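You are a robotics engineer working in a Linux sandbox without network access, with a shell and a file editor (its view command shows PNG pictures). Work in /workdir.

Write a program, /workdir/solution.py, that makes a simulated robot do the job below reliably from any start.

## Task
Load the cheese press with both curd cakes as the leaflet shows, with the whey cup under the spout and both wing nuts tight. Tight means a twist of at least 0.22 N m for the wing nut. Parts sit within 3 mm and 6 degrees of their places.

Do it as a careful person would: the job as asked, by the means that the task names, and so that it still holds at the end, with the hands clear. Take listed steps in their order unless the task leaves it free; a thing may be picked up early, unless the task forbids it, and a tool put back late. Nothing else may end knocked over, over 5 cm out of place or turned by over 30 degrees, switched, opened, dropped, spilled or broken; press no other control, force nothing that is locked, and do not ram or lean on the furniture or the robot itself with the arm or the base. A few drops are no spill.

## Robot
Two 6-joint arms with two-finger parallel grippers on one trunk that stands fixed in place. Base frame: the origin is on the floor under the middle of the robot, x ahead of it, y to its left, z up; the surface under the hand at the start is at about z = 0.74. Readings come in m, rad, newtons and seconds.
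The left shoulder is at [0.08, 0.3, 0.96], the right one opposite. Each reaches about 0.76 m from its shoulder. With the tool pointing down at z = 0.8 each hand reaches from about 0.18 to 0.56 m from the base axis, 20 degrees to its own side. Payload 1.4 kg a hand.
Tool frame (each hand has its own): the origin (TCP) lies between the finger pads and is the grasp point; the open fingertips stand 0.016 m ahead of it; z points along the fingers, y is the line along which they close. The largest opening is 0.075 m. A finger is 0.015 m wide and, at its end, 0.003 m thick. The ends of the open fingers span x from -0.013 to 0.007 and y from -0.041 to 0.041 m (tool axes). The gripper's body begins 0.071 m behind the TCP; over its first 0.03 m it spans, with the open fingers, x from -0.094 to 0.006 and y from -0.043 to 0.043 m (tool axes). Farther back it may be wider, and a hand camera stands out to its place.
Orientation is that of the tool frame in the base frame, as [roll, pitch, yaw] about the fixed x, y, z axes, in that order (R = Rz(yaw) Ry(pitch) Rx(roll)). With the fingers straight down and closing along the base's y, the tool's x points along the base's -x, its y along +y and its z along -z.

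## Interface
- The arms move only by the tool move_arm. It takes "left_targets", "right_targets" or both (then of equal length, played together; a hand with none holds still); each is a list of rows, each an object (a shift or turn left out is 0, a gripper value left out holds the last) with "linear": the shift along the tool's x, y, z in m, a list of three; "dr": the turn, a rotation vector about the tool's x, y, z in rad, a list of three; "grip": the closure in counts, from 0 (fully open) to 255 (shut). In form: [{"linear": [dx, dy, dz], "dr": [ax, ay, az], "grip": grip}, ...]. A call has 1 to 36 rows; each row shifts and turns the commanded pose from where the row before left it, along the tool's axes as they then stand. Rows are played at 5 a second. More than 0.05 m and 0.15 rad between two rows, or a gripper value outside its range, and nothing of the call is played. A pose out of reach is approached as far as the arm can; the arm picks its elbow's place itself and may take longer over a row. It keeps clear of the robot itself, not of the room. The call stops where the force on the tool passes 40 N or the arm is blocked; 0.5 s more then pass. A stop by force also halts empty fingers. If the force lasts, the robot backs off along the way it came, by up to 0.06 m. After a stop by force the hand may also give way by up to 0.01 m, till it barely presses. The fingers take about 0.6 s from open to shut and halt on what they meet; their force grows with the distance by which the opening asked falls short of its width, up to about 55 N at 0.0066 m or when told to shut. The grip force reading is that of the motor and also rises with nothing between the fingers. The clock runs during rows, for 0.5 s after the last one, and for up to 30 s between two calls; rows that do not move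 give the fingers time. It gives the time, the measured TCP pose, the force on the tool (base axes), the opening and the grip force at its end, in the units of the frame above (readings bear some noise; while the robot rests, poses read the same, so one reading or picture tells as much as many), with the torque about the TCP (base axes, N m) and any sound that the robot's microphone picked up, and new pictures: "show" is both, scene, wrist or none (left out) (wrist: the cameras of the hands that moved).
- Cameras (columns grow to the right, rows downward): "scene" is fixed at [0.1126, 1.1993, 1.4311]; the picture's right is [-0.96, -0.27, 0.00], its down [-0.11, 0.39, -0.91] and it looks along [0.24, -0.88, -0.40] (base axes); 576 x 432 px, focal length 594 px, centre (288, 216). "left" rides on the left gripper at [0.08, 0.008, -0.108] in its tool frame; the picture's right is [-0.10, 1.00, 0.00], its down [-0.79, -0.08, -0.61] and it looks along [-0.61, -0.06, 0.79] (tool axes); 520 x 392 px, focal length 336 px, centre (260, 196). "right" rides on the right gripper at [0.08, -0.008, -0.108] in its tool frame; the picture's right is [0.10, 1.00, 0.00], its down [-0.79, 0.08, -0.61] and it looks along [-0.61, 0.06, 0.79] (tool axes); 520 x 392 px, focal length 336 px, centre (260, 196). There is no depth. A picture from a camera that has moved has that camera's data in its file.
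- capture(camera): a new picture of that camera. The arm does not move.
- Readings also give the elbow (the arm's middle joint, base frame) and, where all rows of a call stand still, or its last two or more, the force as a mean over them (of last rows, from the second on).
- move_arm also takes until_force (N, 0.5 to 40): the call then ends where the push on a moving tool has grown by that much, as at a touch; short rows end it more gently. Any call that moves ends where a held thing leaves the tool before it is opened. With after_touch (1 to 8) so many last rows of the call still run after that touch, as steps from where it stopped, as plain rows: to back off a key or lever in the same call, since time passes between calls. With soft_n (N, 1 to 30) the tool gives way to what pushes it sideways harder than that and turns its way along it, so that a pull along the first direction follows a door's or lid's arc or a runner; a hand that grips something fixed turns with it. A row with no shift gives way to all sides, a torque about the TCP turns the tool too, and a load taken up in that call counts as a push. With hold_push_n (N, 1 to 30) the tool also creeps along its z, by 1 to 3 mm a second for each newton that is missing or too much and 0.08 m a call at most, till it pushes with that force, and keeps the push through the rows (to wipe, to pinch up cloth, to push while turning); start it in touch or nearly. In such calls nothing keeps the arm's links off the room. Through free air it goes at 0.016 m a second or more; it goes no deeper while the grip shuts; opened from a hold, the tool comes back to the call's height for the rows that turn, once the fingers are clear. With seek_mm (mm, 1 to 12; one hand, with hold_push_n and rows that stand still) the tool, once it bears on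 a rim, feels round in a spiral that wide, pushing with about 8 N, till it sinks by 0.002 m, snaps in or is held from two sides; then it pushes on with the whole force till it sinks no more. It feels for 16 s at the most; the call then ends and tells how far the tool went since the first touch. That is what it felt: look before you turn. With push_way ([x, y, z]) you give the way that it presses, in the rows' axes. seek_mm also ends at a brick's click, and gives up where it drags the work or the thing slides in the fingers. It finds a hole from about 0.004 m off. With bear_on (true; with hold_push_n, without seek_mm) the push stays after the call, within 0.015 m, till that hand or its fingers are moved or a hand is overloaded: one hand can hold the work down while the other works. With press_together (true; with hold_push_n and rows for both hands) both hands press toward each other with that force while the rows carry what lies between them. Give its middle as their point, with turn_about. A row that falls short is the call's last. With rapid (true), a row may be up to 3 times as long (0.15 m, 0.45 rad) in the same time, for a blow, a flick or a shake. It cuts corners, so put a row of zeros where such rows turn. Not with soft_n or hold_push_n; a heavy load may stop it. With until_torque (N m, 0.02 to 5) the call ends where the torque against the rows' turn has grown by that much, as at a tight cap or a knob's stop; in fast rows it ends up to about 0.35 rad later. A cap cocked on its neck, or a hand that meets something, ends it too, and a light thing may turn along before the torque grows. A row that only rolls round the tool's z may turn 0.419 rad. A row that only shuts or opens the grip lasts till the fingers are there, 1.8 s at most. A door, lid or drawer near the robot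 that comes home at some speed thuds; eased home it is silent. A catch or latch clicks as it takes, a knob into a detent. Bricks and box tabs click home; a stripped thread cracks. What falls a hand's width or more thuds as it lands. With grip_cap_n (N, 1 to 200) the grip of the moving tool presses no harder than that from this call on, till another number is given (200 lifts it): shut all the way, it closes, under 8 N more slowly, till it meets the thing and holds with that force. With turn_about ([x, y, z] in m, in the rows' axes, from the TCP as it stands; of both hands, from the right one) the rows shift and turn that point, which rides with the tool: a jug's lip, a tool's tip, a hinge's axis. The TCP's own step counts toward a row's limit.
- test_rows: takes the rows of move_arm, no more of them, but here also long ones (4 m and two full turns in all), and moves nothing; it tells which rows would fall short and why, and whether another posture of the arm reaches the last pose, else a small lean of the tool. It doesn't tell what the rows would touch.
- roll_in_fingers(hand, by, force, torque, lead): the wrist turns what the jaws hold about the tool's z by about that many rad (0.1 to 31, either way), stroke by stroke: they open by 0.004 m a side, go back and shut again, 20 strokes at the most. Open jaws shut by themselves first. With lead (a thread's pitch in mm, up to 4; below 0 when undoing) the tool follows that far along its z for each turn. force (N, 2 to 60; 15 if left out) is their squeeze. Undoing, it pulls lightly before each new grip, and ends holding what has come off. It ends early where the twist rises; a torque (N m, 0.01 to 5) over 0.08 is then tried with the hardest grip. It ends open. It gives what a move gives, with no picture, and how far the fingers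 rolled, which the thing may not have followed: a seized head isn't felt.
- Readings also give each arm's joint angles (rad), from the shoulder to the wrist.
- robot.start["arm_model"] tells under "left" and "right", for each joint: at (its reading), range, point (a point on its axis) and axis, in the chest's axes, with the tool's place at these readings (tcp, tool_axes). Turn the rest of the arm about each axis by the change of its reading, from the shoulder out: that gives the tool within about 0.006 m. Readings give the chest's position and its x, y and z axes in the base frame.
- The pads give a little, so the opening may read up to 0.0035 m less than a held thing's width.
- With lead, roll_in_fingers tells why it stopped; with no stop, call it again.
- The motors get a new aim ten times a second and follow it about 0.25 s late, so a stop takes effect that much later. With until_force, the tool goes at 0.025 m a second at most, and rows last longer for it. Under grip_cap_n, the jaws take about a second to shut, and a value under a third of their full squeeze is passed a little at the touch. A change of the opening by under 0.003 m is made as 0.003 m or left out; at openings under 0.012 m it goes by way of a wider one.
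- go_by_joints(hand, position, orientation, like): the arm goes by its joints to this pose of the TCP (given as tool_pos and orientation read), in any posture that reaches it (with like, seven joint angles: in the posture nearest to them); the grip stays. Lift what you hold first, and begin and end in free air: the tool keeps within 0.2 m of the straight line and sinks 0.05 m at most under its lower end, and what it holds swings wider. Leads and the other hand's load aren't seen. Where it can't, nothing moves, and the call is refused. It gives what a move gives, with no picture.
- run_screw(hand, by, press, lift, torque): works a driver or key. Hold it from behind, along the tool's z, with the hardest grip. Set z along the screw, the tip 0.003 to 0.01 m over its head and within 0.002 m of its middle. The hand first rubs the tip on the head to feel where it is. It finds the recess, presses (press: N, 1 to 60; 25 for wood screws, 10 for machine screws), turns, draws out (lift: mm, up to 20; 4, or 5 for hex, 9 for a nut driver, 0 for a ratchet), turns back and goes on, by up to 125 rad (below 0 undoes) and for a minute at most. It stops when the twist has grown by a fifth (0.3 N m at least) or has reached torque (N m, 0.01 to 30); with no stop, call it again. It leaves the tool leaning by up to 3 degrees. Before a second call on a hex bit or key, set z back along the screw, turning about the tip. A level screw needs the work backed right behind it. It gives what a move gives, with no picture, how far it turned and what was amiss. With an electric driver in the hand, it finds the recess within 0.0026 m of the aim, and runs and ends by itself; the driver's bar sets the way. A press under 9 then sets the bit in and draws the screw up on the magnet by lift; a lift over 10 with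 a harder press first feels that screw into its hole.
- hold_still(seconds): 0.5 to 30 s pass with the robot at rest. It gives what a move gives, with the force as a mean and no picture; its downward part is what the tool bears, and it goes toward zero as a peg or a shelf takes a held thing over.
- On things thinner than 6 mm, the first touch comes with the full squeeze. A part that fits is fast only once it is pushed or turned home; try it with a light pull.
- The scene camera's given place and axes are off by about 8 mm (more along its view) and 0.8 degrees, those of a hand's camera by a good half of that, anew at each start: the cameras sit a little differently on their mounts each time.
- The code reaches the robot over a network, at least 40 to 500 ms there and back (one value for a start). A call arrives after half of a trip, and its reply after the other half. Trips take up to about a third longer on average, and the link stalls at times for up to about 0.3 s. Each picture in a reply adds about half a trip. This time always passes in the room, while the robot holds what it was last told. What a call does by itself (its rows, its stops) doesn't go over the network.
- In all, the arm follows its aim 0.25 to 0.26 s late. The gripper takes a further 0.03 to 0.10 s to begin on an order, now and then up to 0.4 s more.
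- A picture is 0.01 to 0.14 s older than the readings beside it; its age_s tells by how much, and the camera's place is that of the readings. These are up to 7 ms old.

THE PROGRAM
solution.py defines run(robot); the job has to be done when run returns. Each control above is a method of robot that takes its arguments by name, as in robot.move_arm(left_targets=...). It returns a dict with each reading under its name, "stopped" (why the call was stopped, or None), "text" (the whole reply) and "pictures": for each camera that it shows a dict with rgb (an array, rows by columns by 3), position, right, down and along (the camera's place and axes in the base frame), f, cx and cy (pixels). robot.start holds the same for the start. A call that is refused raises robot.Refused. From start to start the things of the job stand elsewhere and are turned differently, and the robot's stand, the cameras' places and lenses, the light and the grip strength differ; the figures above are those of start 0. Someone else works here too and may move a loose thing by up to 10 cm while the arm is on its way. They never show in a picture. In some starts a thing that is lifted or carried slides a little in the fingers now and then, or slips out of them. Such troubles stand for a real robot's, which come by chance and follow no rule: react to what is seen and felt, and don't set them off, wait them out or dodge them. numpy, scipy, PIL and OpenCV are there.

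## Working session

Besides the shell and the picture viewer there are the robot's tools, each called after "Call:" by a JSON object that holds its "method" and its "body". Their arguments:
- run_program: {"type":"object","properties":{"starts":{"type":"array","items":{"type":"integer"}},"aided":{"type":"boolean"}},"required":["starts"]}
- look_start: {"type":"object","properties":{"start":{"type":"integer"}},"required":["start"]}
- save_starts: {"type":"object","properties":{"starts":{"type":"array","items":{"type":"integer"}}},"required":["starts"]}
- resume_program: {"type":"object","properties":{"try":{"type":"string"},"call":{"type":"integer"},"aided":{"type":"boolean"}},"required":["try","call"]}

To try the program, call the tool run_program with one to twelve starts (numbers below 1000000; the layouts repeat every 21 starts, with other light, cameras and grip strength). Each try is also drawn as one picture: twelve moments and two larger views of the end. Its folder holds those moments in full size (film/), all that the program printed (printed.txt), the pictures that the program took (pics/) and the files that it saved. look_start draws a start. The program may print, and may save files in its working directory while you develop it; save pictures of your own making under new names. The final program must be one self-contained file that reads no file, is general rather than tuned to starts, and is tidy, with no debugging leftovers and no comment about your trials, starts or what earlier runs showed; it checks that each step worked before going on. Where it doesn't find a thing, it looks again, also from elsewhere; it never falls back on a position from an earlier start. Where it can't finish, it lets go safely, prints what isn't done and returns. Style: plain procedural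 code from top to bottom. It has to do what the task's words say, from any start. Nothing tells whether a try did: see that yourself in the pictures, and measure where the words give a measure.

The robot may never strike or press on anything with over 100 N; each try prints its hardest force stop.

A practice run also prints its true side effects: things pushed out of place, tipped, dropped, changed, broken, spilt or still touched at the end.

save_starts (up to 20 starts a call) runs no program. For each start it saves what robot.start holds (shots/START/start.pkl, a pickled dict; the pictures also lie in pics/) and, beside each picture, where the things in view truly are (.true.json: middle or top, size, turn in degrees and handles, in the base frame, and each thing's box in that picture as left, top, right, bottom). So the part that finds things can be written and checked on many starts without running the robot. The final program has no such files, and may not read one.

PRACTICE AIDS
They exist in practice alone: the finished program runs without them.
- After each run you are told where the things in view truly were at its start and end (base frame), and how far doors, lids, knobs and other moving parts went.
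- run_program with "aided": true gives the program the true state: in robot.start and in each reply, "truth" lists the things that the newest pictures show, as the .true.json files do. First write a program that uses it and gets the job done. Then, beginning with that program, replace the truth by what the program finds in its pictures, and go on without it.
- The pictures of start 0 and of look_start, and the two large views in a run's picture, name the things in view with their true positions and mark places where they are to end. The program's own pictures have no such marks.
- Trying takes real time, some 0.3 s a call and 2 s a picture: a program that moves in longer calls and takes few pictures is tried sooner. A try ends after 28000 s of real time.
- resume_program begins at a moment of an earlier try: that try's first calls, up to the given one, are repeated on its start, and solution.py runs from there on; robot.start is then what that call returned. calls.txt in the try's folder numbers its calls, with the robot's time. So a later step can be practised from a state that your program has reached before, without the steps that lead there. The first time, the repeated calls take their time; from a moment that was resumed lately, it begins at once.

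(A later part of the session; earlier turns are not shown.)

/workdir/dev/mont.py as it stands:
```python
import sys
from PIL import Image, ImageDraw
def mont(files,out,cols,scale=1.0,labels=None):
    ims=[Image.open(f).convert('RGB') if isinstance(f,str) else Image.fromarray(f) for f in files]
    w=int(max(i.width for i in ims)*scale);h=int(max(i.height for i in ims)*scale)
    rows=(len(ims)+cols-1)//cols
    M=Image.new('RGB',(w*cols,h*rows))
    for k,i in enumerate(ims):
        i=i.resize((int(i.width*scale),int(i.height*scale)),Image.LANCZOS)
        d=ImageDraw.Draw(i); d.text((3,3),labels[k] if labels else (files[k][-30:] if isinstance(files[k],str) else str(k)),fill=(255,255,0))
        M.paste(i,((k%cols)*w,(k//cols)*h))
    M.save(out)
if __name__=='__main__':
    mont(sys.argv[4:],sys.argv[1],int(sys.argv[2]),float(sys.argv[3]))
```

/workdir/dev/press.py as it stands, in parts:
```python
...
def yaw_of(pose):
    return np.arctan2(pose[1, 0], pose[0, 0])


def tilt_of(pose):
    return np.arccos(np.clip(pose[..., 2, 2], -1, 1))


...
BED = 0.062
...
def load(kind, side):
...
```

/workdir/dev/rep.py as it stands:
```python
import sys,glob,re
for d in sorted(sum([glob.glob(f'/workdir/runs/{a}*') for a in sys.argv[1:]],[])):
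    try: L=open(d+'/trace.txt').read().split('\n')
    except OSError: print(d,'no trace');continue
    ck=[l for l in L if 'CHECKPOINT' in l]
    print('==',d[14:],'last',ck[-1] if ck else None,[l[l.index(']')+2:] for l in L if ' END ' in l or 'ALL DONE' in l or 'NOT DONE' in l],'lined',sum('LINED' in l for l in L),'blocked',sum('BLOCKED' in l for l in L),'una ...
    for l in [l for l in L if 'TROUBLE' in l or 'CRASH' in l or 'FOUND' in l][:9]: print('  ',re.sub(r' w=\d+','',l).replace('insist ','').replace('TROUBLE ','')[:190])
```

```bash
cd /workdir; python3 dev/rep.py 034; for s in 42 43 44; do echo "=== $s"; grep -A45 "DROP" runs/034_start$s/trace.txt | cut -c1-230 | sed 's/ w=[0-9]*//' | head -42; done
```

```text
== 034_start38 last [1043 t=2297 w=2659] CHECKPOINT 12 ['ALL DONE', ' END cpu 200 MB 342'] lined 21 blocked 8 unal 0 strokes 31
   [167 t=335]  the mould does not sit in its place < load put check_seat
   [205 t=403]  the mould does not sit in its place < load put check_seat
   [323 t=587]  the mould does not sit in its place < load put check_seat
   [942 t=2061]  the left arm stopped in row 4 (left hand): the held thing left the tool; the commanded pose is now the measured one < tighten_nuts screw stroke drive_nut swing follow play
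   [1009 t=2220]  the right arm stopped in row 5 (right hand): the held thing left the tool; the commanded pose is now the measured one < tighten_nuts screw stroke drive_nut swing follow play
== 034_start39 last [861 t=1843 w=2144] CHECKPOINT 12 ['ALL DONE', ' END cpu 168 MB 343'] lined 11 blocked 1 unal 0 strokes 29
   [79 t=151]  the pan is not where it was < load fetch take sight
   [82 t=155]  FOUND pan est [551.7 427.7 748.8] yaw -4.9 tilt 0.0 | true [555. 427. 749.] yaw -95.0 tilt 0
   [763 t=1631]  the right arm stopped in row 5 (right hand): the held thing left the tool; the commanded pose is now the measured one < tighten_nuts screw stroke drive_nut swing follow play
   [780 t=1668]  the left arm stopped in row 5 (left hand): the held thing left the tool; the commanded pose is now the measured one < tighten_nuts screw stroke drive_nut swing follow play
== 034_start40 last [983 t=2060 w=2419] CHECKPOINT 12 ['ALL DONE', ' END cpu 182 MB 344'] lined 12 blocked 2 unal 2 strokes 34
   [597 t=1105]  the left arm stopped in row 5 (left hand): the held thing left the tool; the commanded pose is now the measured one < tighten_nuts screw stroke drive_nut swing follow play
   [886 t=1853]  the right arm stopped in row 8 (right hand): the held thing left the tool; the commanded pose is now the measured one < tighten_nuts screw stroke drive_nut swing follow play
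== 034_start42 last [137 t=247 w=321] CHECKPOINT 02 ['NOT DONE the right mould', ' END cpu 173 MB 339'] lined 3 blocked 1 unal 0 strokes 0
   [51 t=104]  the cup is not where it was < load fetch take sight
   [54 t=109]  FOUND cup est [682.1 336.5 762. ] yaw -0.1 tilt 0.0 | true [681. 341. 762.] yaw -60.0 tilt 0
   [103 t=192]  the left arm stopped in row 7 (left hand): the held thing left the tool; the commanded pose is now the measured one < load fetch take rise follow play
   [107 t=198]  FOUND pan est [584.7 245.5 748.8] yaw 19.8 tilt 0.0 | true [581. 250. 749.] yaw -70.0 tilt 0
   [151 t=278]  test drop < load put
   [182 t=407]  FOUND mould est [752.6 -28.  778.3] yaw 6.8 tilt 28.2 | true [331. 287. 775.] yaw -122.0 tilt 0
   [182 t=407]  there is no way to take the mould < load fetch take
   [184 t=414]  there is no way to take the mould < load fetch take
   [184 t=414]  there is no way to take the mould < load fetch take
== 034_start43 last [46 t=77 w=123] CHECKPOINT 00 ['NOT DONE the cup', ' END cpu 94 MB 343'] lined 0 blocked 0 unal 0 strokes 0
   [64 t=133]  test drop < load put
   [78 t=192]  FOUND cup est [431.  201.5 825. ] yaw 18.1 tilt 177.3 | true [519. 201. 764.] yaw -147.0 tilt 90
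   [81 t=204]  the cup is not where it was < load fetch take sight
   [89 t=221]  FOUND cup est [425.7 201.6 824.9] yaw 17.1 tilt 177.4 | true [519. 201. 764.] yaw -147.0 tilt 90
   [92 t=232]  the cup is not where it was < load fetch take sight
   [95 t=239]  FOUND cup est [420.4 199.3 825. ] yaw 16.4 tilt 177.4 | true [519. 201. 764.] yaw -147.0 tilt 90
   [100 t=254]  the cup is not where it was < load fetch take sight
   [103 t=263]  FOUND cup est [424.4 196.  823.1] yaw 13.2 tilt 177.2 | true [519. 201. 764.] yaw -147.0 tilt 90
   [108 t=279]  the cup is not where it was < load fetch take sight
== 034_start44 last [69 t=141 w=188] CHECKPOINT 01 ['NOT DONE the pan', ' END cpu 54 MB 343'] lined 1 blocked 0 unal 0 strokes 0
   [86 t=173]  test drop < load put
   [93 t=184]  FOUND pan est [395.5 234.2 748.8] yaw 7.1 tilt 0.0 | true [396. 233. 755.] yaw -85.0 tilt 4
   [96 t=192]  the mould is not where it was < load fetch make_way take sight
   [105 t=209]  FOUND mould est [243.  221.7 775. ] yaw -0.2 tilt 0.0 | true [246. 220. 775.] yaw -85.0 tilt 0
   [118 t=233]  the fingers missed the pan < load fetch take shut_on
   [127 t=247]  the pan is not where it was < load fetch take sight
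   [135 t=261]  FOUND pan est [422.9 248.3 748.8] yaw 9.9 tilt 0.0 | true [424. 244. 755.] yaw -82.0 tilt 4
   [140 t=269]  the pan is not where it was < load fetch take sight
   [146 t=279]  FOUND pan est [422.5 248.3 748.8] yaw 10.2 tilt 0.0 | true [424. 244. 755.] yaw -82.0 tilt 4
=== 42
[150 t=276] DROP mould est [438.7 130.6 933.9] yaw -53.0 tilt 44.1 | true [437. 135. 934.] yaw -124.0 tilt 44
[151 t=278]  TROUBLE test drop < insist load put
[152 t=283]  grip (0, 10) -> 0.0 15.4
[153 t=285]  grip (0.075,) -> 0.075 0.1
[155 t=290]  look l pre0.95 mou0.00 fol1.00 fol1.00 pan0.66
[155 t=290]  search mould [(0.32, 0.16, [614, 99]), (0.25, 0.1, [607, 32]), (0.28, 0.1, [611, 41]), (0.27, 0.08, [606, 108])]
[156 t=292]  grip (0.075,) -> 0.075 0.0
[158 t=294]  look l pre0.98 mou0.00 mou0.98 pan0.73 cup0.96
[158 t=294]  search mould [(0.43, 0.16, [612, 37]), (0.31, 0.16, [610, 100]), (0.28, 0.09, [647, 110]), (0.23, 0.07, [613, 26])]
[159 t=297]  grip (0.075,) -> 0.075 0.0
[161 t=300]  look l pre0.96 mou0.00 mou1.00 bar0.94 pan0.66
[161 t=300]  search mould [(0.21, 0.1, [611, 98]), (0.23, 0.09, [610, 28]), (0.22, 0.08, [611, 40]), (0.24, 0.08, [653, 108])]
[161 t=300]  search mould [(0.21, 0.1, [611, 98]), (0.23, 0.09, [610, 28]), (0.22, 0.08, [611, 40]), (0.24, 0.08, [653, 108])]
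[161 t=300]  FALLEN 3 views [(19, [500, 56, 856], 57), (14, [482, 60, 847], 60), (5, [616, 22, 781], 24), (4, [621, 19, 785], 16)]
[163 t=333]  look l pre0.95 mou0.00 pan0.82 cup0.95
[165 t=337]  look l pre0.93 boa0.70 cak0.67 mou0.56 fol0.99 bar0.95 pan0.79 cup0.91 nut0.95
[165 t=337]  CONFIRM False mould est [463.4 128.9 775. ] yaw -52.9 tilt 0.0 | true [331. 287. 775.] yaw -122.0 tilt 0
[166 t=344]  grip (0.075,) -> 0.075 0.1
[168 t=347]  look l pre0.91 mou0.00 fol0.95 fol0.97 bar0.95 pan0.72 cup0.80
[168 t=347]  search mould [(0.42, 0.17, [617, 33]), (0.44, 0.16, [736, -29]), (0.29, 0.13, [620, 22]), (0.27, 0.1, [617, -18])]
[169 t=350]  grip (0.075,) -> 0.075 0.1
[171 t=353]  look l pre0.97 mou0.00 mou0.96 pan0.80 cup0.81
[171 t=353]  search mould [(0.46, 0.18, [736, -28]), (0.3, 0.12, [614, 34]), (0.28, 0.12, [620, 22]), (0.26, 0.1, [616, -19])]
[172 t=355]  grip (0.075,) -> 0.075 0.1
[174 t=358]  look l pre0.93 mou0.00 mou1.00 pan0.74
[174 t=358]  search mould [(0.44, 0.16, [734, -41]), (0.31, 0.14, [622, 22]), (0.27, 0.11, [617, 32]), (0.29, 0.11, [616, 36])]
[175 t=361]  grip (0.075,) -> 0.075 0.1
[177 t=364]  look l pre0.96 boa0.76 cak0.78 mou0.00 fol1.00 bar0.99 pan0.73 cup0.90
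[177 t=364]  search mould [(0.43, 0.17, [735, -32]), (0.3, 0.13, [621, 22]), (0.29, 0.12, [616, -1]), (0.28, 0.12, [721, 140])]
[177 t=364]  search mould [(0.43, 0.17, [735, -32]), (0.3, 0.13, [621, 22]), (0.29, 0.12, [616, -1]), (0.28, 0.12, [721, 140])]
[177 t=364]  FALLEN 9 views [(24, [745, -29, 780], 18), (21, [747, -29, 777], 10), (19, [614, -6, 846], 25), (11, [615, -5, 846], 25)]
[180 t=401]  look r pre0.87 mou0.67 pan0.70
[182 t=407]  look r pre1.00 mou0.73
[182 t=407]  CONFIRM True mould est [752.6 -28.  778.3] yaw 6.8 tilt 28.2 | true [331. 287. 775.] yaw -122.0 tilt 0
[182 t=407]  FOUND mould est [752.6 -28.  778.3] yaw 6.8 tilt 28.2 | true [331. 287. 775.] yaw -122.0 tilt 0
[182 t=407]  TAKE NONE mould est [752.6 -28.  778.3] yaw 6.8 tilt 28.2 | true [331. 287. 775.] yaw -122.0 tilt 0
[182 t=407]  TROUBLE there is no way to take the mould < insist load fetch take
[183 t=411]  grip (0.075,) -> 0.075 0.1
[184 t=414]  TAKE NONE mould est [752.6 -28.  778.3] yaw 6.8 tilt 28.2 | true [331. 287. 775.] yaw -122.0 tilt 0
[184 t=414]  TROUBLE there is no way to take the mould < insist load fetch take
[184 t=414]  TAKE NONE mould est [752.6 -28.  778.3] yaw 6.8 tilt 28.2 | true [331. 287. 775.] yaw -122.0 tilt 0
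[184 t=414]  TROUBLE there is no way to take the mould < insist load fetch take
=== 43
[63 t=131] DROP cup est [453.3 238.6 918.9] yaw 20.3 tilt 39.5 | true [460. 238. 915.] yaw -101.0 tilt 39
[64 t=133]  TROUBLE test drop < insist load put
[65 t=139]  grip (0, 12) -> 0.0 0.0
[66 t=140]  grip (0.075,) -> 0.0744 0.0
[68 t=144]  look l pre0.88 mou0.00 mou0.00 pan0.69 cup0.00
[68 t=144]  search cup [(0.3, 0.13, [496, 210]), (0.24, 0.1, [507, 196]), (0.24, 0.1, [518, 167]), (0.26, 0.09, [515, 273])]
[69 t=147]  grip (0.075,) -> 0.0744 0.0
[71 t=150]  look l pre0.00 mou1.00 mou0.00 cup0.00
[71 t=150]  search cup [(0.3, 0.12, [511, 193]), (0.3, 0.11, [497, 212]), (0.28, 0.1, [520, 173]), (0.25, 0.1, [541, 309])]
[72 t=152]  grip (0.075,) -> 0.0744 0.0
[74 t=155]  look l pre0.74 mou0.94 mou0.00 pan0.69 cup0.00
[74 t=155]  search cup [(0.3, 0.13, [511, 196]), (0.32, 0.11, [497, 211]), (0.24, 0.09, [558, 346]), (0.24, 0.09, [540, 308])]
[74 t=155]  search cup [(0.3, 0.13, [511, 196]), (0.32, 0.11, [497, 211]), (0.24, 0.09, [558, 346]), (0.24, 0.09, [540, 308])]
[74 t=155]  FALLEN 3 views [(79, [428, 201, 827], 180), (77, [428, 201, 827], 180), (36, [429, 200, 823], 0), (35, [429, 200, 823], 0)]
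[76 t=189]  look l pre0.91 mou0.00 mou0.00 pan0.70 cup0.79
[78 t=192]  LOOSEN cup
[78 t=192]  look l pre0.90 boa0.95 mou0.00 cup0.71
[78 t=192]  CONFIRM True cup est [431.  201.5 825. ] yaw 18.1 tilt 177.3 | true [519. 201. 764.] yaw -147.0 tilt 90
[78 t=192]  FOUND cup est [431.  201.5 825. ] yaw 18.1 tilt 177.3 | true [519. 201. 764.] yaw -147.0 tilt 90
[78 t=192]  TAKE cup l 12.7 w48 l63 h49 cup est [431.  201.5 825. ] yaw 18.1 tilt 177.3 | true [519. 201. 764.] yaw -147.0 tilt 90
[79 t=198]  grip (0.0688,) -> 0.0684 0.0
[81 t=204]  look l pre0.94 mou0.00 mou0.00 pan0.70 cup0.00
[81 t=204]  TROUBLE the cup is not where it was < insist load fetch take sight
[82 t=206]  grip (0.0684,) -> 0.0684 0.1
[84 t=210]  grip (0.075,) -> 0.0744 0.1
[86 t=216]  look l pre0.93 mou0.00 fol1.00 fol0.96 bar1.00 pan0.75 cup0.00
[86 t=216]  search cup [(0.45, 0.2, [758, 11]), (0.33, 0.16, [745, 17]), (0.35, 0.14, [426, 202]), (0.24, 0.1, [542, 314])]
[87 t=218]  grip (0.075,) -> 0.0744 0.0
[89 t=221]  LOOSEN cup
[89 t=221]  look l pre0.67 mou0.00 mou0.00 pan0.70 cup0.79
[89 t=221]  FOUND cup est [425.7 201.6 824.9] yaw 17.1 tilt 177.4 | true [519. 201. 764.] yaw -147.0 tilt 90
[89 t=221]  TAKE cup l 13.2 w48 l73 h27 cup est [425.7 201.6 824.9] yaw 17.1 tilt 177.4 | true [519. 201. 764.] yaw -147.0 tilt 90
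[90 t=228]  grip (0.0688,) -> 0.0684 0.0
[92 t=232]  look l pre0.86 cup0.00
[92 t=232]  TROUBLE the cup is not where it was < insist load fetch take sight
[93 t=234]  grip (0.075,) -> 0.0744 0.0
[95 t=239]  LOOSEN cup
[95 t=239]  look l pre0.91 mou0.00 pan0.66 cup0.84
[95 t=239]  FOUND cup est [420.4 199.3 825. ] yaw 16.4 tilt 177.4 | true [519. 201. 764.] yaw -147.0 tilt 90
[95 t=239]  TAKE cup l 12.6 w48 l63 h57 cup est [420.4 199.3 825. ] yaw 16.4 tilt 177.4 | true [519. 201. 764.] yaw -147.0 tilt 90
[96 t=245]  grip (0.0688,) -> 0.0684 0.1
[98 t=251]  LOOSEN cup
=== 44
[85 t=171] DROP pan est [381.2 233.6 894.9] yaw 2.2 tilt 0.4 | true [386. 231. 893.] yaw -88.0 tilt 0
[86 t=173]  TROUBLE test drop < insist load put
[87 t=174]  grip (0, 200) -> 0.0 38.8
[88 t=176]  grip (0.075,) -> 0.0751 0.1
[90 t=178]  look l pre0.93 boa0.80 cak0.93 mou0.00 pan0.57
[90 t=178]  search pan [(0.61, 0.35, [410, 237]), (0.52, 0.23, [409, 239]), (0.47, 0.2, [423, 241]), (0.45, 0.19, [446, 281])]
[91 t=181]  grip (0.075,) -> 0.0751 0.0
[93 t=184]  LOOSEN pan
[93 t=184]  look l pre0.88 mou0.00 mou0.00 pan0.71
[93 t=184]  FOUND pan est [395.5 234.2 748.8] yaw 7.1 tilt 0.0 | true [396. 233. 755.] yaw -85.0 tilt 4
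[93 t=184]  TAKE mould l 0.6 w59 l25 h-70 mould est [379.8 221.1 775. ] yaw -0.2 tilt 0.0 | true [246. 220. 775.] yaw -85.0 tilt 0
[94 t=188]  grip (0.075,) -> 0.0751 0.1
[96 t=192]  look l pre0.91 boa0.65 cak1.00 cak0.92 mou0.00 fol0.81 bar0.98 pan0.66 nut0.71 nut0.72
[96 t=192]  TROUBLE the mould is not where it was < insist load fetch make_way take sight
[97 t=195]  grip (0.075,) -> 0.0751 0.1
[99 t=198]  look l pre0.90 boa0.80 cak0.99 mou0.00
[99 t=198]  search mould [(0.26, 0.1, [318, 257]), (0.25, 0.08, [311, 266]), (0.23, 0.08, [371, 345]), (0.21, 0.08, [366, 330])]
[100 t=200]  grip (0.075,) -> 0.0751 0.0
[102 t=203]  look l pre0.89 mou0.00
[102 t=203]  search mould [(0.22, 0.09, [367, 323]), (0.24, 0.08, [324, 202]), (0.27, 0.08, [314, 242]), (0.26, 0.08, [338, 226])]
[103 t=206]  grip (0.075,) -> 0.0751 0.2
[105 t=209]  look l pre0.95 mou0.00 cup0.65 nut0.74
[105 t=209]  search mould [(0.93, 0.44, [243, 222]), (0.24, 0.08, [373, 300]), (0.25, 0.08, [317, 262]), (0.25, 0.07, [365, 344])]
[105 t=209]  FOUND mould est [243.  221.7 775. ] yaw -0.2 tilt 0.0 | true [246. 220. 775.] yaw -85.0 tilt 0
[105 t=209]  TAKE pan l 2.5 w23 l10 h7 pan est [395.9 234.3 748.8] yaw 7.2 tilt 0.0 | true [396. 233. 755.] yaw -85.0 tilt 4
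[106 t=212]  grip (0.043800000000000006,) -> 0.0441 0.1
[108 t=215]  look l pre0.87 pan0.62
[110 t=218]  look l pre0.73 mou0.00 pan0.53 cup0.66
[112 t=221]  look l pre0.73 mou0.00 pan0.54
[117 t=231]  settle False 5 calls [-4.9 -3.4 10.2] [-12.  22.  -6.]
[118 t=233]  grip (0, 200) -> 0.0026 49.8
[118 t=233]  TROUBLE the fingers missed the pan < insist load fetch take shut_on
[119 t=234]  grip (0.06,) -> 0.0592 0.1
[120 t=237]  TAKE pan l 2.4 w23 l10 h7 pan est [396.1 234.5 748.8] yaw 7.2 tilt 0.0 | true [416. 246. 755.] yaw -85.0 tilt 4
[121 t=239]  grip (0.043800000000000006,) -> 0.0435 0.1
[123 t=241]  LOOSEN pan
[123 t=241]  look l pre0.85 pan0.63
[125 t=244]  LOOSEN pan
[125 t=244]  look l pre0.69 mou0.00 pan0.59
[127 t=247]  look l pre0.83 mou0.88 pan0.00
[127 t=247]  TROUBLE the pan is not where it was < insist load fetch take sight
[128 t=249]  grip (0.06,) -> 0.0594 0.0
```

```bash
cd /workdir; ls runs/034_start42/film | head -20; python3 dev/mont.py m.png 3 0.55 runs/034_start42/ov/{0155,0158,0161,0171,0174,0182}_*.jpg runs/034_start43/ov/{0068,0071,0074}_*.jpg runs/034_start44/ov/{0090,0093,0112}_*.jpg; ls -la m.png dev/m.png 2>/dev/null
```

```text
00_0s.png
01_19s.png
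02_44s.png
03_63s.png
04_98s.png
05_122s.png
06_152s.png
07_184s.png
08_219s.png
09_258s.png
10_353s.png
11_427s.png
-rw-r--r-- 1 agent agent 3602990 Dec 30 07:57 dev/m.png
-rw-r--r-- 1 agent agent 2896088 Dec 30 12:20 m.png
```

View /workdir/runs/034_start42/film.png

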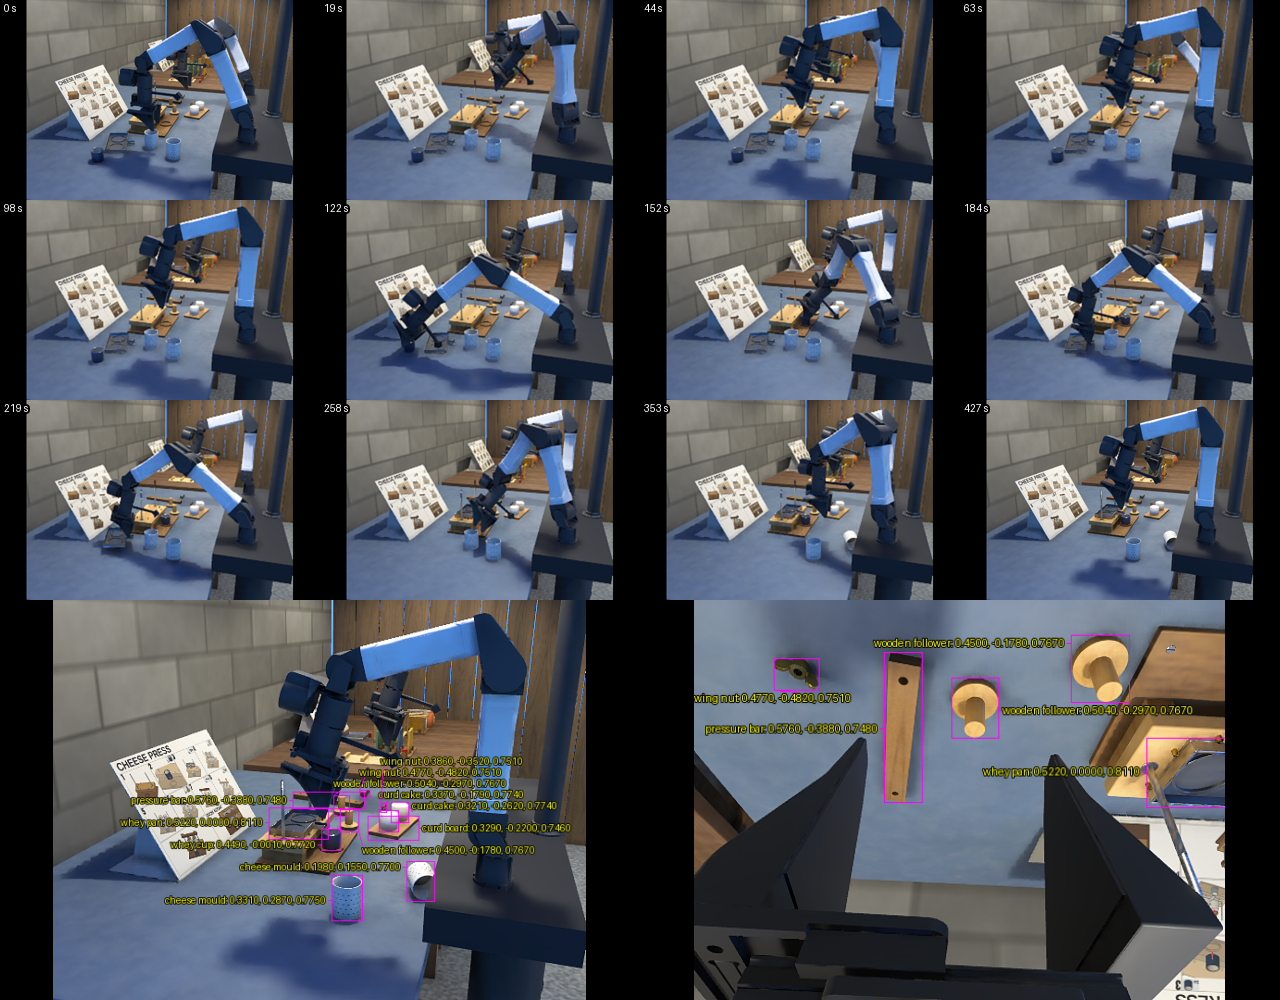

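View /workdir/m.png

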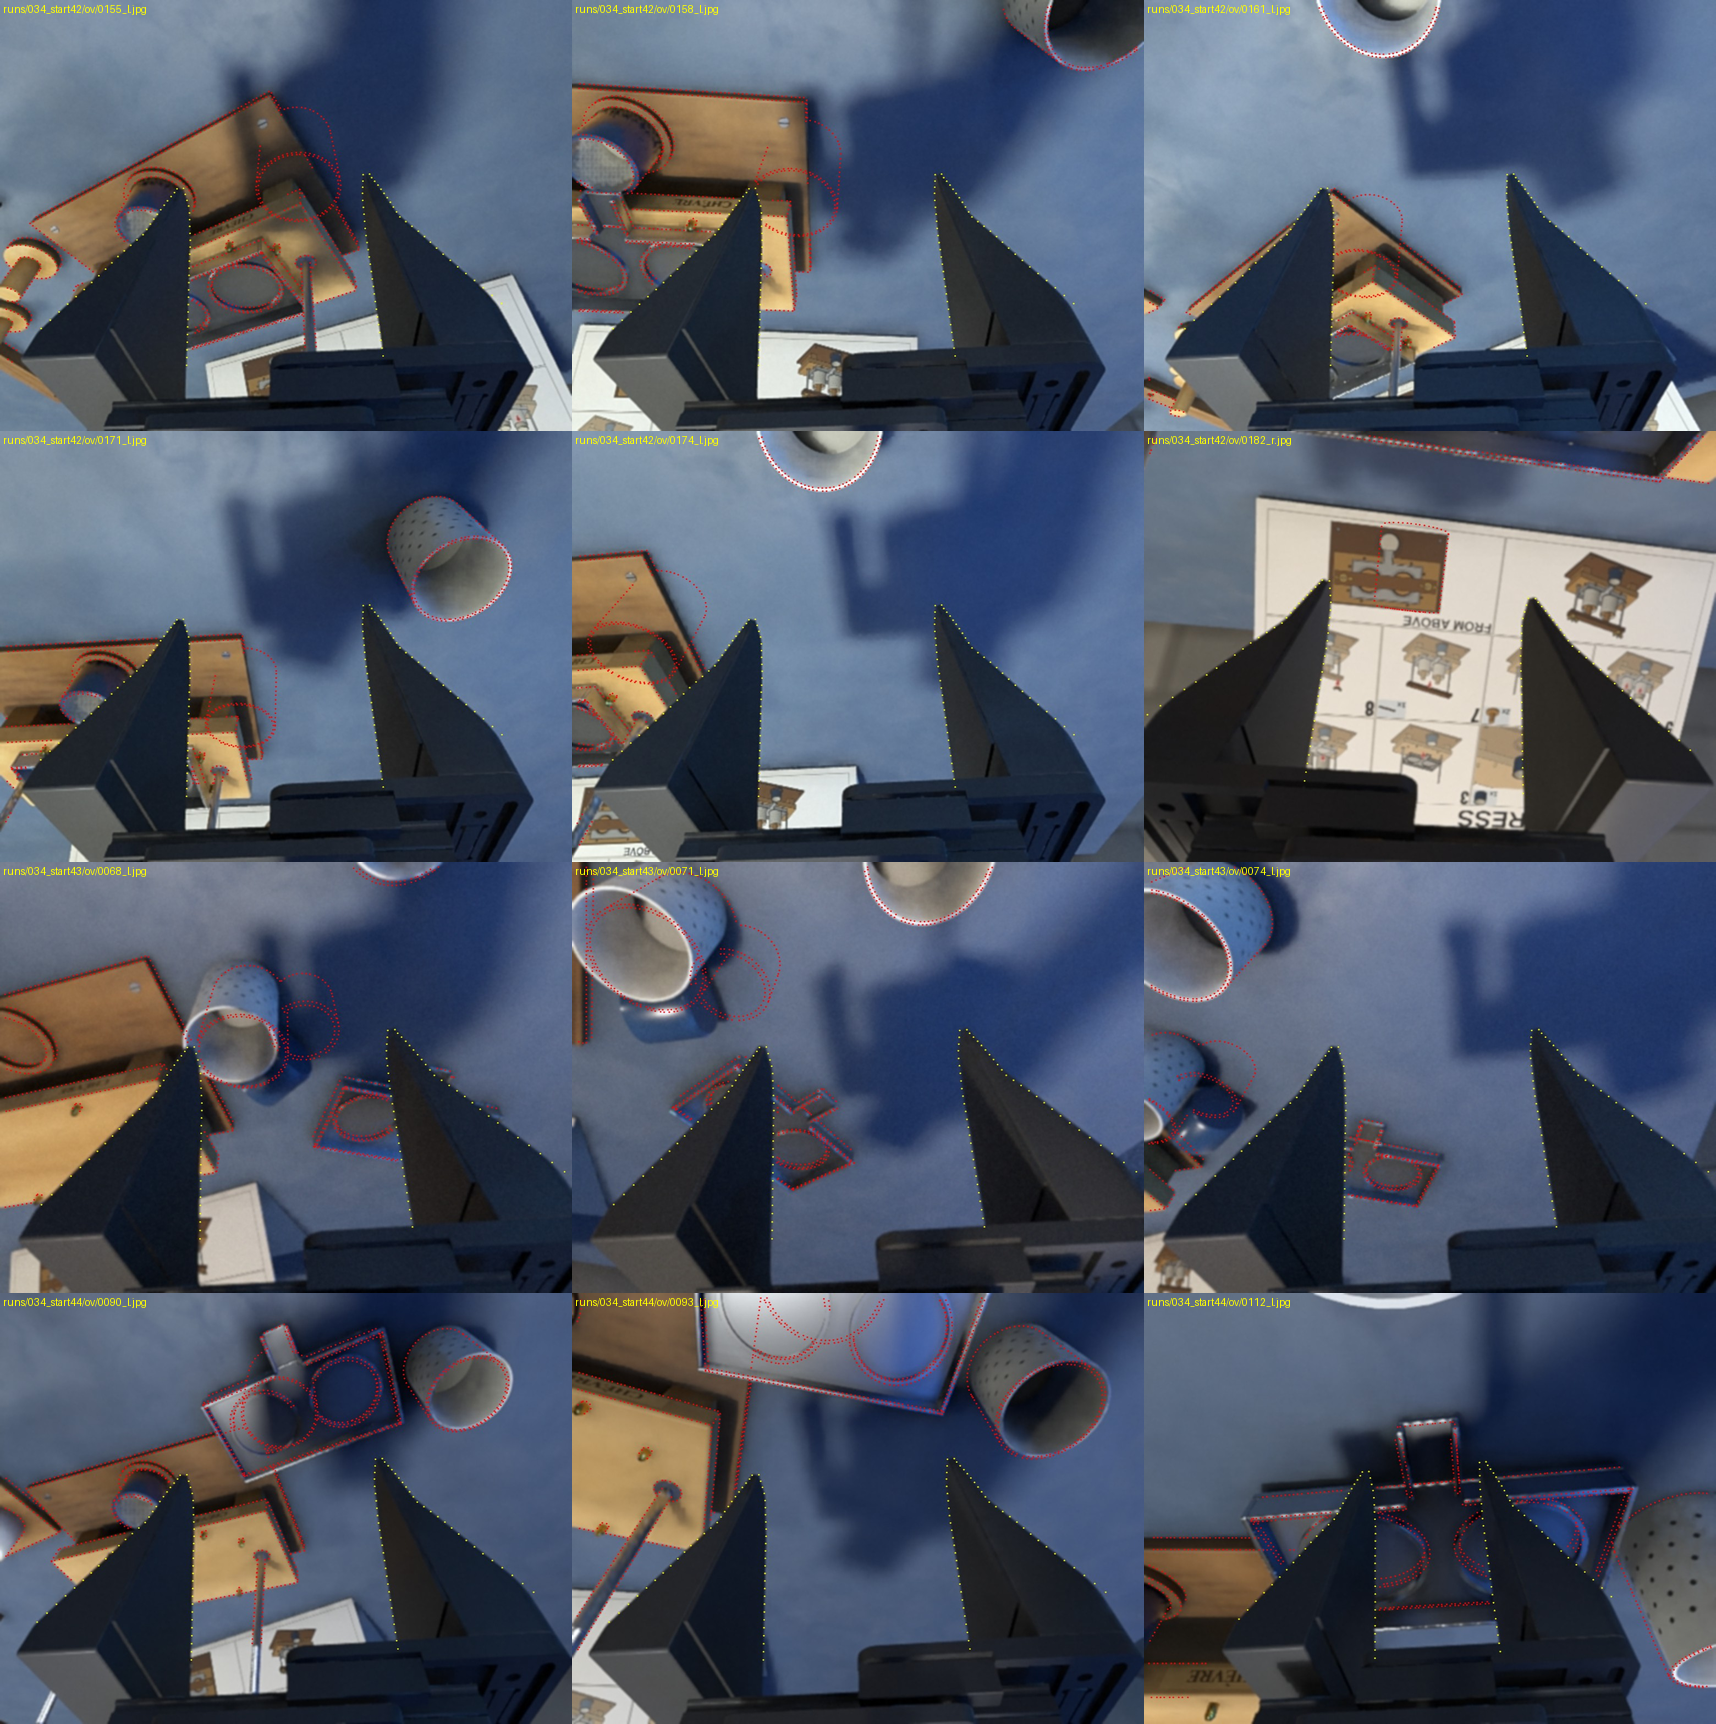

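```bash
cd /workdir; sed 's/ w=[0-9]*//' runs/034_start38/trace.txt | awk '/CHECKPOINT 02/,/CHECKPOINT 04/' | grep -v "^.* grip\| search" | cut -c1-200 | head -90
```

```text
[118 t=236] CHECKPOINT 02
[118 t=236]  TAKE mould l 0.8 w59 l50 h-70 mould est [329.4 231.  775. ] yaw 0.0 tilt 0.0 | true [325. 234. 775.] yaw -106.0 tilt 0
[121 t=246]  look l pre0.96 boa0.67 cak0.98 cak0.97 mou0.96 mou0.97 fol1.00 bar1.00 pan0.94 cup0.92 nut0.71
[123 t=250]  look l pre0.86 boa1.00 cak0.93 cak1.00 mou0.92 mou0.94 bar0.98 pan0.86 cup0.94
[125 t=253]  look l pre0.98 mou0.94 mou0.94 pan0.99
[128 t=259]  settle True 3 calls [0.  0.4 0.3] [-1.  6. -3.]
[131 t=264]  look l pre0.90 mou0.87 mou0.96 pan0.80 mould est [328.8 230.4 801.5] yaw -0.3 tilt 0.1 | true [324. 234. 801.] yaw -106.0 tilt 0
[131 t=264]  TAKEN mould est [328.8 230.4 801.5] yaw -0.3 tilt 0.1 | true [324. 234. 801.] yaw -106.0 tilt 0
[133 t=271]  look l pre0.77 mou0.95 fol0.75 fol0.99 bar1.00 pan0.86 mould est [541.7 -39.9 856.5] yaw 29.9 tilt 0.3 | true [538. -36. 856.] yaw -76.0 tilt 0
[137 t=279]  settle True 4 calls [-0.2  0.1 -1. ] [  3.   9. -10.]
[138 t=279]  look l pre0.73 mou0.91 fol0.87 fol1.00 bar0.99 pan0.79 mould est [541.5 -42.2 847.5] yaw 28.9 tilt 0.5 | true [538. -38. 847.] yaw -77.0 tilt 0
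[138 t=279]  LINED mould est [541.5 -42.2 847.5] yaw 28.9 tilt 0.5 | true [538. -38. 847.] yaw -77.0 tilt 0
[140 t=282]  look l pre0.80 mou0.93 fol0.84 fol1.00 bar0.98 pan0.83 mould est [543.5 -42.5 842. ] yaw 29.6 tilt 0.4 | true [540. -38. 841.] yaw -76.0 tilt 0
[143 t=288]  look l pre0.86 mou0.95 fol1.00 fol1.00 bar0.99 pan0.88
[143 t=288]  PUT mould est [543.3 -42.3 841.4] yaw 29.6 tilt 0.5 | true [540. -39. 841.] yaw -76.0 tilt 0
[143 t=288] CHECKPOINT 03
[143 t=288]  TAKE mould l 1.1 w59 l55 h-59 mould est [430.2 222.7 775.1] yaw 0.7 tilt 0.0 | true [425. 226. 775.] yaw -119.0 tilt 0
[146 t=296]  look l pre0.94 cak0.99 cak0.94 mou0.99 mou0.98 fol1.00 bar0.98 pan0.85 cup0.96
[148 t=299]  look l pre0.93 boa0.73 cak0.78 cak0.93 mou0.89 mou1.00 bar0.83 pan0.93 cup0.86
[150 t=303]  look l pre0.92 boa0.71 cak0.95 cak1.00 mou0.78 mou1.00 cup0.91
[152 t=307]  settle True 2 calls [0.2 0.8 0.1] [-6. -7. -6.]
[155 t=312]  look l pre0.89 cak0.91 cak0.99 mou0.91 bar0.92 cup0.84 mould est [431.5 222.8 802.4] yaw 0.7 tilt 0.9 | true [427. 226. 802.] yaw -119.0 tilt 1
[155 t=312]  TAKEN mould est [431.5 222.8 802.4] yaw 0.7 tilt 0.9 | true [427. 226. 802.] yaw -119.0 tilt 1
[157 t=319]  look l pre0.95 mou0.94 mou0.99 pan0.94 mould est [539.5  37.  856. ] yaw 58.3 tilt 0.8 | true [535.  40. 855.] yaw -62.0 tilt 1
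[161 t=326]  settle True 4 calls [ 0.4 -0.4  0.8] [1. 3. 8.]
[162 t=326]  look l pre0.95 mou0.85 mou1.00 pan0.90 mould est [542.9  37.6 849.3] yaw 60.0 tilt 0.2 | true [539.  40. 849.] yaw -60.0 tilt 0
[162 t=326]  LINED mould est [542.9  37.6 849.3] yaw 60.0 tilt 0.2 | true [539.  40. 849.] yaw -60.0 tilt 0
[164 t=330]  look l pre0.95 mou0.91 mou0.97 pan0.85 mould est [544.5  37.5 841.7] yaw 59.6 tilt 0.4 | true [540.  40. 841.] yaw -61.0 tilt 0
[167 t=335]  look l pre0.96 mou0.77 mou0.96 pan0.89
[167 t=335]  TROUBLE the mould does not sit in its place < insist load put check_seat
[169 t=340]  TAKE mould r 1.2 w59 l40 h70 mould est [544.6  37.3 839.9] yaw 59.7 tilt 0.4 | true [540.  40. 841.] yaw -61.0 tilt 0
[173 t=352]  LOOSEN mould
[173 t=352]  look r pre0.84 mou0.91
[175 t=355]  look r pre0.84 mou0.77 mou0.80 pan0.71
[177 t=358]  look r pre0.78 mou0.80 mou0.68
[182 t=368]  settle True 5 calls [-0.6 -0.4 -1.6] [-6. -2. -3.]
[185 t=372]  look r pre0.88 mou0.80 mou0.79 pan0.69 mould est [544.8  39.9 868.7] yaw 59.6 tilt 0.1 | true [541.  41. 868.] yaw -61.0 tilt 0
[185 t=372]  TAKEN mould est [544.8  39.9 868.7] yaw 59.6 tilt 0.1 | true [541.  41. 868.] yaw -61.0 tilt 0
[187 t=375]  LOOSEN pan
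[187 t=375]  look r pre0.88 mou0.75 mou0.78 pan0.85 mould est [539.5  36.7 861.7] yaw 59.1 tilt 0.2 | true [536.  38. 861.] yaw -61.0 tilt 0
[190 t=381]  settle True 3 calls [ 0.1  0.1 -0.1] [ -3.   6. -52.]
[191 t=381]  look r pre0.87 mou0.77 mou0.77 pan0.68 mould est [542.3  36.2 849.8] yaw 56.6 tilt 0.1 | true [539.  37. 850.] yaw -63.0 tilt 0
[195 t=389]  settle False 4 calls [-2.1 -0.3 -1.1] [ -8.   9. -55.]
[196 t=389]  look r pre0.85 mou0.78 mou0.76 pan0.62 mould est [539.7  34.6 846.2] yaw 56.5 tilt 0.8 | true [536.  35. 846.] yaw -64.0 tilt 1
[199 t=395]  settle True 3 calls [-0.2  0.2 -0.1] [ -6.  -4. -33.]
[200 t=395]  look r pre0.85 mou0.77 mou0.77 pan0.72 mould est [541.2  36.1 848.5] yaw 57.7 tilt 0.4 | true [537.  37. 848.] yaw -62.0 tilt 0
[200 t=395]  LINED mould est [541.2  36.1 848.5] yaw 57.7 tilt 0.4 | true [537.  37. 848.] yaw -62.0 tilt 0
[202 t=398]  look r pre0.80 mou0.76 mou0.75 mould est [541.7  38.8 841.8] yaw 59.8 tilt 0.8 | true [538.  40. 841.] yaw -60.0 tilt 1
[205 t=403]  look r pre0.86 mou0.88 mou0.85 pan0.64
[205 t=403]  TROUBLE the mould does not sit in its place < insist load put check_seat
[207 t=408]  TAKE mould r 1.3 w59 l41 h70 mould est [541.6  39.5 841.5] yaw 59.9 tilt 0.7 | true [538.  40. 841.] yaw -60.0 tilt 0
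[210 t=413]  look r pre0.96 mou0.83 pan0.76
[212 t=416]  look r pre0.85 mou0.86 mou0.82
[214 t=419]  look r pre0.76 mou0.82 mou0.75 pan0.69
[218 t=427]  settle True 4 calls [0.2 0.4 0.1] [17.  5.  7.]
[221 t=432]  look r pre0.88 mou0.85 mou0.78 pan0.00 mould est [541.   39.1 868. ] yaw 60.0 tilt 0.2 | true [537.  41. 867.] yaw -60.0 tilt 0
[221 t=432]  TAKEN mould est [541.   39.1 868. ] yaw 60.0 tilt 0.2 | true [537.  41. 867.] yaw -60.0 tilt 0
[223 t=434]  LOOSEN pan
[223 t=434]  look r pre0.82 mou0.82 mou0.75 pan0.77 mould est [541.3  35.6 860. ] yaw 59.7 tilt 0.1 | true [538.  37. 859.] yaw -60.0 tilt 0
[227 t=442]  settle True 4 calls [-0.1  0.7  1.1] [-1. -2. 37.]
[228 t=442]  look r pre0.79 mou0.74 mou0.77 pan0.79 mould est [539.2  37.5 849.3] yaw 62.6 tilt 0.1 | true [535.  39. 849.] yaw -57.0 tilt 0
[232 t=450]  settle True 4 calls [-0.5 -0.  -0.2] [-6.  6. 16.]
[233 t=450]  look r pre0.76 mou0.80 mou0.76 pan0.72 mould est [539.5  36.5 848.1] yaw 61.3 tilt 0.5 | true [536.  38. 847.] yaw -58.0 tilt 0
[234 t=453]  settle True 1 calls [-0.2  0.1 -0.3] [-7.  1. 22.]
[235 t=453]  look r pre0.76 mou0.76 mou0.77 pan0.77 mould est [540.   36.3 848. ] yaw 61.7 tilt 0.4 | true [536.  38. 847.] yaw -58.0 tilt 0
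[235 t=453]  LINED mould est [540.   36.3 848. ] yaw 61.7 tilt 0.4 | true [536.  38. 847.] yaw -58.0 tilt 0
[237 t=456]  LOOSEN mould
[237 t=456]  look r pre0.73 mou0.91 mou0.80 pan0.69 mould est [540.7  37.7 844.9] yaw 61.1 tilt 1.5 | true [537.  38. 844.] yaw -58.0 tilt 1
[238 t=458]  BLOCKED mould est [540.7  38.3 852.4] yaw 61.2 tilt 1.5 | true [537.  39. 851.] yaw -58.0 tilt 1
[239 t=458]  look r pre0.73 mou0.95 mou0.74 pan0.74 mould est [540.6  37.8 851.3] yaw 61.2 tilt 1.6 | true [537.  39. 851.] yaw -58.0 tilt 1
[240 t=461]  settle True 1 calls [-0.4  0.  -0.1] [-11.  -2. -30.]
[241 t=461]  look r pre0.86 mou0.91 mou0.82 pan0.76 mould est [539.8  36.2 848.5] yaw 59.0 tilt 0.6 | true [536.  37. 848.] yaw -61.0 tilt 0
[241 t=461]  LINED mould est [539.8  36.2 848.5] yaw 59.0 tilt 0.6 | true [536.  37. 848.] yaw -61.0 tilt 0
[243 t=464]  look r pre0.75 mou0.65 mou0.84 pan0.67 mould est [541.8  37.5 845.4] yaw 60.6 tilt 0.8 | true [538.  38. 845.] yaw -59.0 tilt 0
[244 t=467]  BLOCKED mould est [540.8  37.7 850.7] yaw 60.6 tilt 0.8 | true [537.  37. 850.] yaw -59.0 tilt 0
[245 t=467]  look r pre0.76 mou0.78 mou0.78 pan0.73 mould est [540.7  37.2 850.1] yaw 60.6 tilt 0.7 | true [537.  37. 850.] yaw -59.0 tilt 0
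[249 t=474]  settle False 4 calls [-0.4 -1.2 -2.2] [  3.   6. -14.]
[250 t=474]  look r pre0.73 mou0.76 mou0.79 pan0.72 mould est [540.1  35.4 846.1] yaw 59.9 tilt 0.4 | true [536.  36. 846.] yaw -60.0 tilt 1
[254 t=482]  settle True 4 calls [ 0.4 -0.3  1.1] [-1. -6. -9.]
[255 t=482]  look r pre0.76 mou0.76 mou0.78 pan0.69 mould est [542.1  34.8 849.4] yaw 60.0 tilt 0.4 | true [539.  35. 849.] yaw -60.0 tilt 1
[259 t=490]  settle False 4 calls [-1.9  0.7 -3. ] [  5.  11. -10.]
[260 t=490]  look r pre0.71 mou0.80 mou0.85 pan0.76 mould est [539.9  36.2 845.6] yaw 59.9 tilt 0.7 | true [536.  37. 845.] yaw -60.0 tilt 1
[264 t=498]  settle False 4 calls [-0.1  1.2  1.7] [  9.   3. -15.]
[265 t=498]  look r pre0.69 mou0.76 mou0.77 pan0.70 mould est [540.9  36.6 850. ] yaw 59.8 tilt 0.6 | true [537.  37. 850.] yaw -60.0 tilt 1
[267 t=502]  settle True 2 calls [ 0.1 -0.3  0.2] [  2.  -0. -12.]
[267 t=502]  LINED mould est [541.2  35.3 848.6] yaw 59.8 tilt 0.1 | true [538.  36. 848.] yaw -60.0 tilt 1
[269 t=504]  LOOSEN mould
[269 t=504]  look r pre0.76 mou0.90 mou0.87 mould est [542.1  36.6 845.2] yaw 60.8 tilt 1.7 | true [539.  37. 845.] yaw -59.0 tilt 2
[270 t=507]  BLOCKED mould est [541.5  37.  850.4] yaw 60.9 tilt 1.8 | true [539.  37. 849.] yaw -59.0 tilt 2
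[271 t=507]  look r pre0.76 mou0.94 mou0.75 pan0.63 mould est [541.7  36.6 849.9] yaw 60.9 tilt 1.8 | true [539.  37. 849.] yaw -59.0 tilt 2
```

```bash
cd /workdir/dev; cat rp.py; cat > /tmp/t2.py <<'EOF'
import sys; sys.path.insert(0,'/workdir/dev')
from dv import *
import glob
for r in sorted(glob.glob('/workdir/runs/03[34]*')):
    out=[]
    for ck in (2,3,4,9):
        try: d=pickle.load(open(f'{r}/ck_{ck:02d}.pkl','rb'))
        except OSError: continue
        pr=d['press'].pose;pan=[t for t in d['things'] if t.kind=='pan'][0];m=inv(pr)@pan.pose
        out.append('%s y%.1f t%.1f'%(((m[:3,3]-(0,0,BED))*1e3).round(1),np.degrees(yaw_of(m)),np.degrees(tilt_of(m))))
        if ck==4: out.append(' '.join(str((((inv(pan.pose)@t.pose)[:3,3]*1e3)-(0,0,4)).round(1)) for t in d['things'] if t.kind=='mould'))
    print(r[-11:],' | '.join(out))
EOF
python3 /tmp/t2.py; cd ..; python3 dev/mont.py m.png 3 0.62 runs/034_start38/ov/{0162,0167,0187,0202,0205,0237}_*.jpg
```

```text
# offline replay of a logged run from a checkpoint (code must make the same kinds of calls)
from dv import *
import glob
from PIL import Image
class Stop(Exception): pass
class Replay:
    class Refused(Exception): pass
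    def __init__(s,run,n,stop=None):
        s.d=f'/workdir/runs/{run}';s.L=pickle.load(open(s.d+'/log.pkl','rb'));s.start=s.L[0][2];s.stop=stop
        s.off=first_call(run);s.n=n;s.t0=time.time()
        s.files=sorted(f for f in glob.glob(s.d+'/pics/*.png') if not f.split('/')[-1].startswith('000_'))
        caps=[k for k,(m,_,_) in enumerate(s.L) if m=='capture'];s.pic=dict(zip(caps,s.files[len(s.files)-len(caps):]))
    def reply(s,n):
        k=n-s.off;m,kw,r=s.L[k];r=dict(r)
        if m=='capture': r['pictures']={kw['camera']:{**r['pictures'][kw['camera']],'rgb':np.array(Image.open(s.pic[k]).convert('RGB'))}}
        if r.get('truth'): world.truth=r['truth']
        return m,kw,r
    def __getattr__(s,name):
        def call(**kw):
            if s.n==s.stop: raise Stop
            s.n+=1;m,kw0,r=s.reply(s.n)
            if m!=name or (m=='capture' and kw!=kw0): raise Stop(f'diverged at {s.n}: {name} vs {m}')
            return r
        return call
def first_call(run):
    l=open(f'/workdir/runs/{run}/trace.txt').readline()
    return int(l[1:].split()[0]) if 'resumed' in l else 0
def replay(run,ck,stop,src=None):
    class R: start=None;Refused=Exception
    R.start=pickle.load(open(f'/workdir/runs/{run}/log.pkl','rb'))[0][2]
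    if ck is None: begin(Replay(run,0,stop));k0=0
    else: restore(R,f'/workdir/runs/{src or run}/ck_{ck:02d}.pkl');world.robot=Replay(run,world.robot.n,stop);k0=ck+1
    try:
        for name,f,*a in P.STEPS[k0:]: P.insist(f,*a)
    except Stop as e:
        if e.args: print(e)
def next_view(n=None):
    r=world.robot;r.stop=None
    m,kw,d=r.reply(r.n+1);r.n+=1;assert m=='capture',m
    return make_view(world.arms[kw['camera']=='right'],d['pictures'][kw['camera']])
def cam_sigma(view,thing):
    seen=inv(camera_of(view))@place_of(thing);tw=camera_twists(view.arm,seen,thing_twists(thing));return seen,tw,tw@world.cov@tw.T
033_start28 [2.5 0.7 0.9] y-0.0 t0.5 | [1.7 0.9 1.3] y-0.2 t0.6 | [1.7 0.8 1.3] y-0.2 t0.6 | [  1.1 -40.1  -0.2] [ 1.3 39.4 -0.4] | [1.6 0.8 1.3] y-0.1 t0.6
033_start29 [ 1.5 -1.4  1.2] y-0.2 t0.6 | [ 1.4 -1.3  1.4] y-0.2 t0.6 | [ 1.3 -1.3  1.5] y-0.2 t0.6 | [ 1.3 39.  -0.4] [  0.5 -39.9  -0.4]
033_start30 [2.7 0.8 0.9] y0.2 t0.8 | [2.8 0.7 0.8] y0.1 t0.9 | [2.6 1.  1. ] y0.2 t0.8 | [ 0.6 39.5 -0.1] [  0.5 -40.4   0.2] | [2.5 1.1 1.1] y0.2 t0.8
033_start31 [0.6 1.2 1.5] y0.3 t0.8 | [0.6 1.3 1.7] y0.4 t0.6 | [0.7 1.2 1.6] y0.4 t0.6 | [  1.9 -40.8  -0.3] [-0.5 39.7 -0.4] | [0.7 1.2 1.6] y0.4 t0.6
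033_start32 [-0.5  1.3  1.1] y0.1 t1.2 | [-0.4  1.2  1.2] y0.1 t1.0 | [0.5 1.3 1.3] y-0.4 t0.9 | [  0.2 -40.6  -0.2] [ 0.5 39.1 -0.2] | [0.3 1.2 1.3] y-0.2 t0.9
033_start33 [2.3 0.7 0.6] y0.5 t1.2 | [1.9 0.5 0.9] y0.4 t1.0 | [1.8 0.7 1. ] y0.4 t1.0 | [  2.  -39.8  -0.3] [ 2.4 39.9 -0. ] | [1.7 0.8 1.1] y0.5 t0.9
033_start34 [ 2.2 -1.6  0.8] y-0.4 t0.8 | [ 1.9 -1.7  0.9] y-0.4 t0.7 | [ 1.8 -1.5  1.1] y-0.4 t0.7 | [  1.5 -39.9  -0.1] [ 0.8 38.9 -0.1] | [ 1.8 -1.5  1.1] y-0.4 t0.7
033_start36 [1.  1.2 1.2] y-0.2 t0.9 | [1.2 1.3 1.2] y-0.2 t0.8
033_start37 [0.8 1.  1.2] y0.2 t0.5 | [0.9 1.  1.2] y0.2 t0.4 | [0.9 1.  1.2] y0.2 t0.4 | [  1.6 -40.6   0.1] [ 2.3 40.4 -0.2] | [1.3 0.9 1.3] y0.3 t0.5
033_start56 [1.7 0.1 1.3] y-0.2 t0.4 | [1.5 0.1 1.4] y-0.2 t0.4 | [1.5 0.1 1.4] y-0.2 t0.4 | [  0.5 -40.7  -0.2] [ 0.3 39.7 -0.3] | [1.4 0.2 1.5] y-0.2 t0.4
034_start38 [1.6 0.5 0.9] y-0.3 t0.3 | [1.1 0.4 1.2] y-0.3 t0.4 | [2.4 1.1 1.2] y0.8 t0.4 | [ 0.8 39.4  0.8] [ -0.4 -40.   -0.2] | [1.4 1.  1.1] y0.6 t0.4
034_start39 [ 1.  -1.4  1.2] y-0.1 t0.5 | [ 1.  -1.2  1.4] y-0.1 t0.4 | [ 1.4 -1.7  1.4] y-0.5 t0.5 | [  1.3 -40.2  -0.9] [ 1.2 38.6 -1.6] | [ 1.4 -1.5  1.5] y-0.4 t0.5
034_start40 [ 1.4 -0.9  0.9] y-0.2 t0.2 | [ 1.  -0.9  1. ] y-0.2 t0.3 | [ 0.1 -1.6  1. ] y0.4 t0.4 | [-0.6 40.7  0. ] [  2.2 -40.5  -0.3] | [ 0.2 -1.6  1.1] y0.4 t0.4
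034_start42 [-0.1  0.1  0.9] y-0.5 t0.3
034_start43 
034_start44 
```

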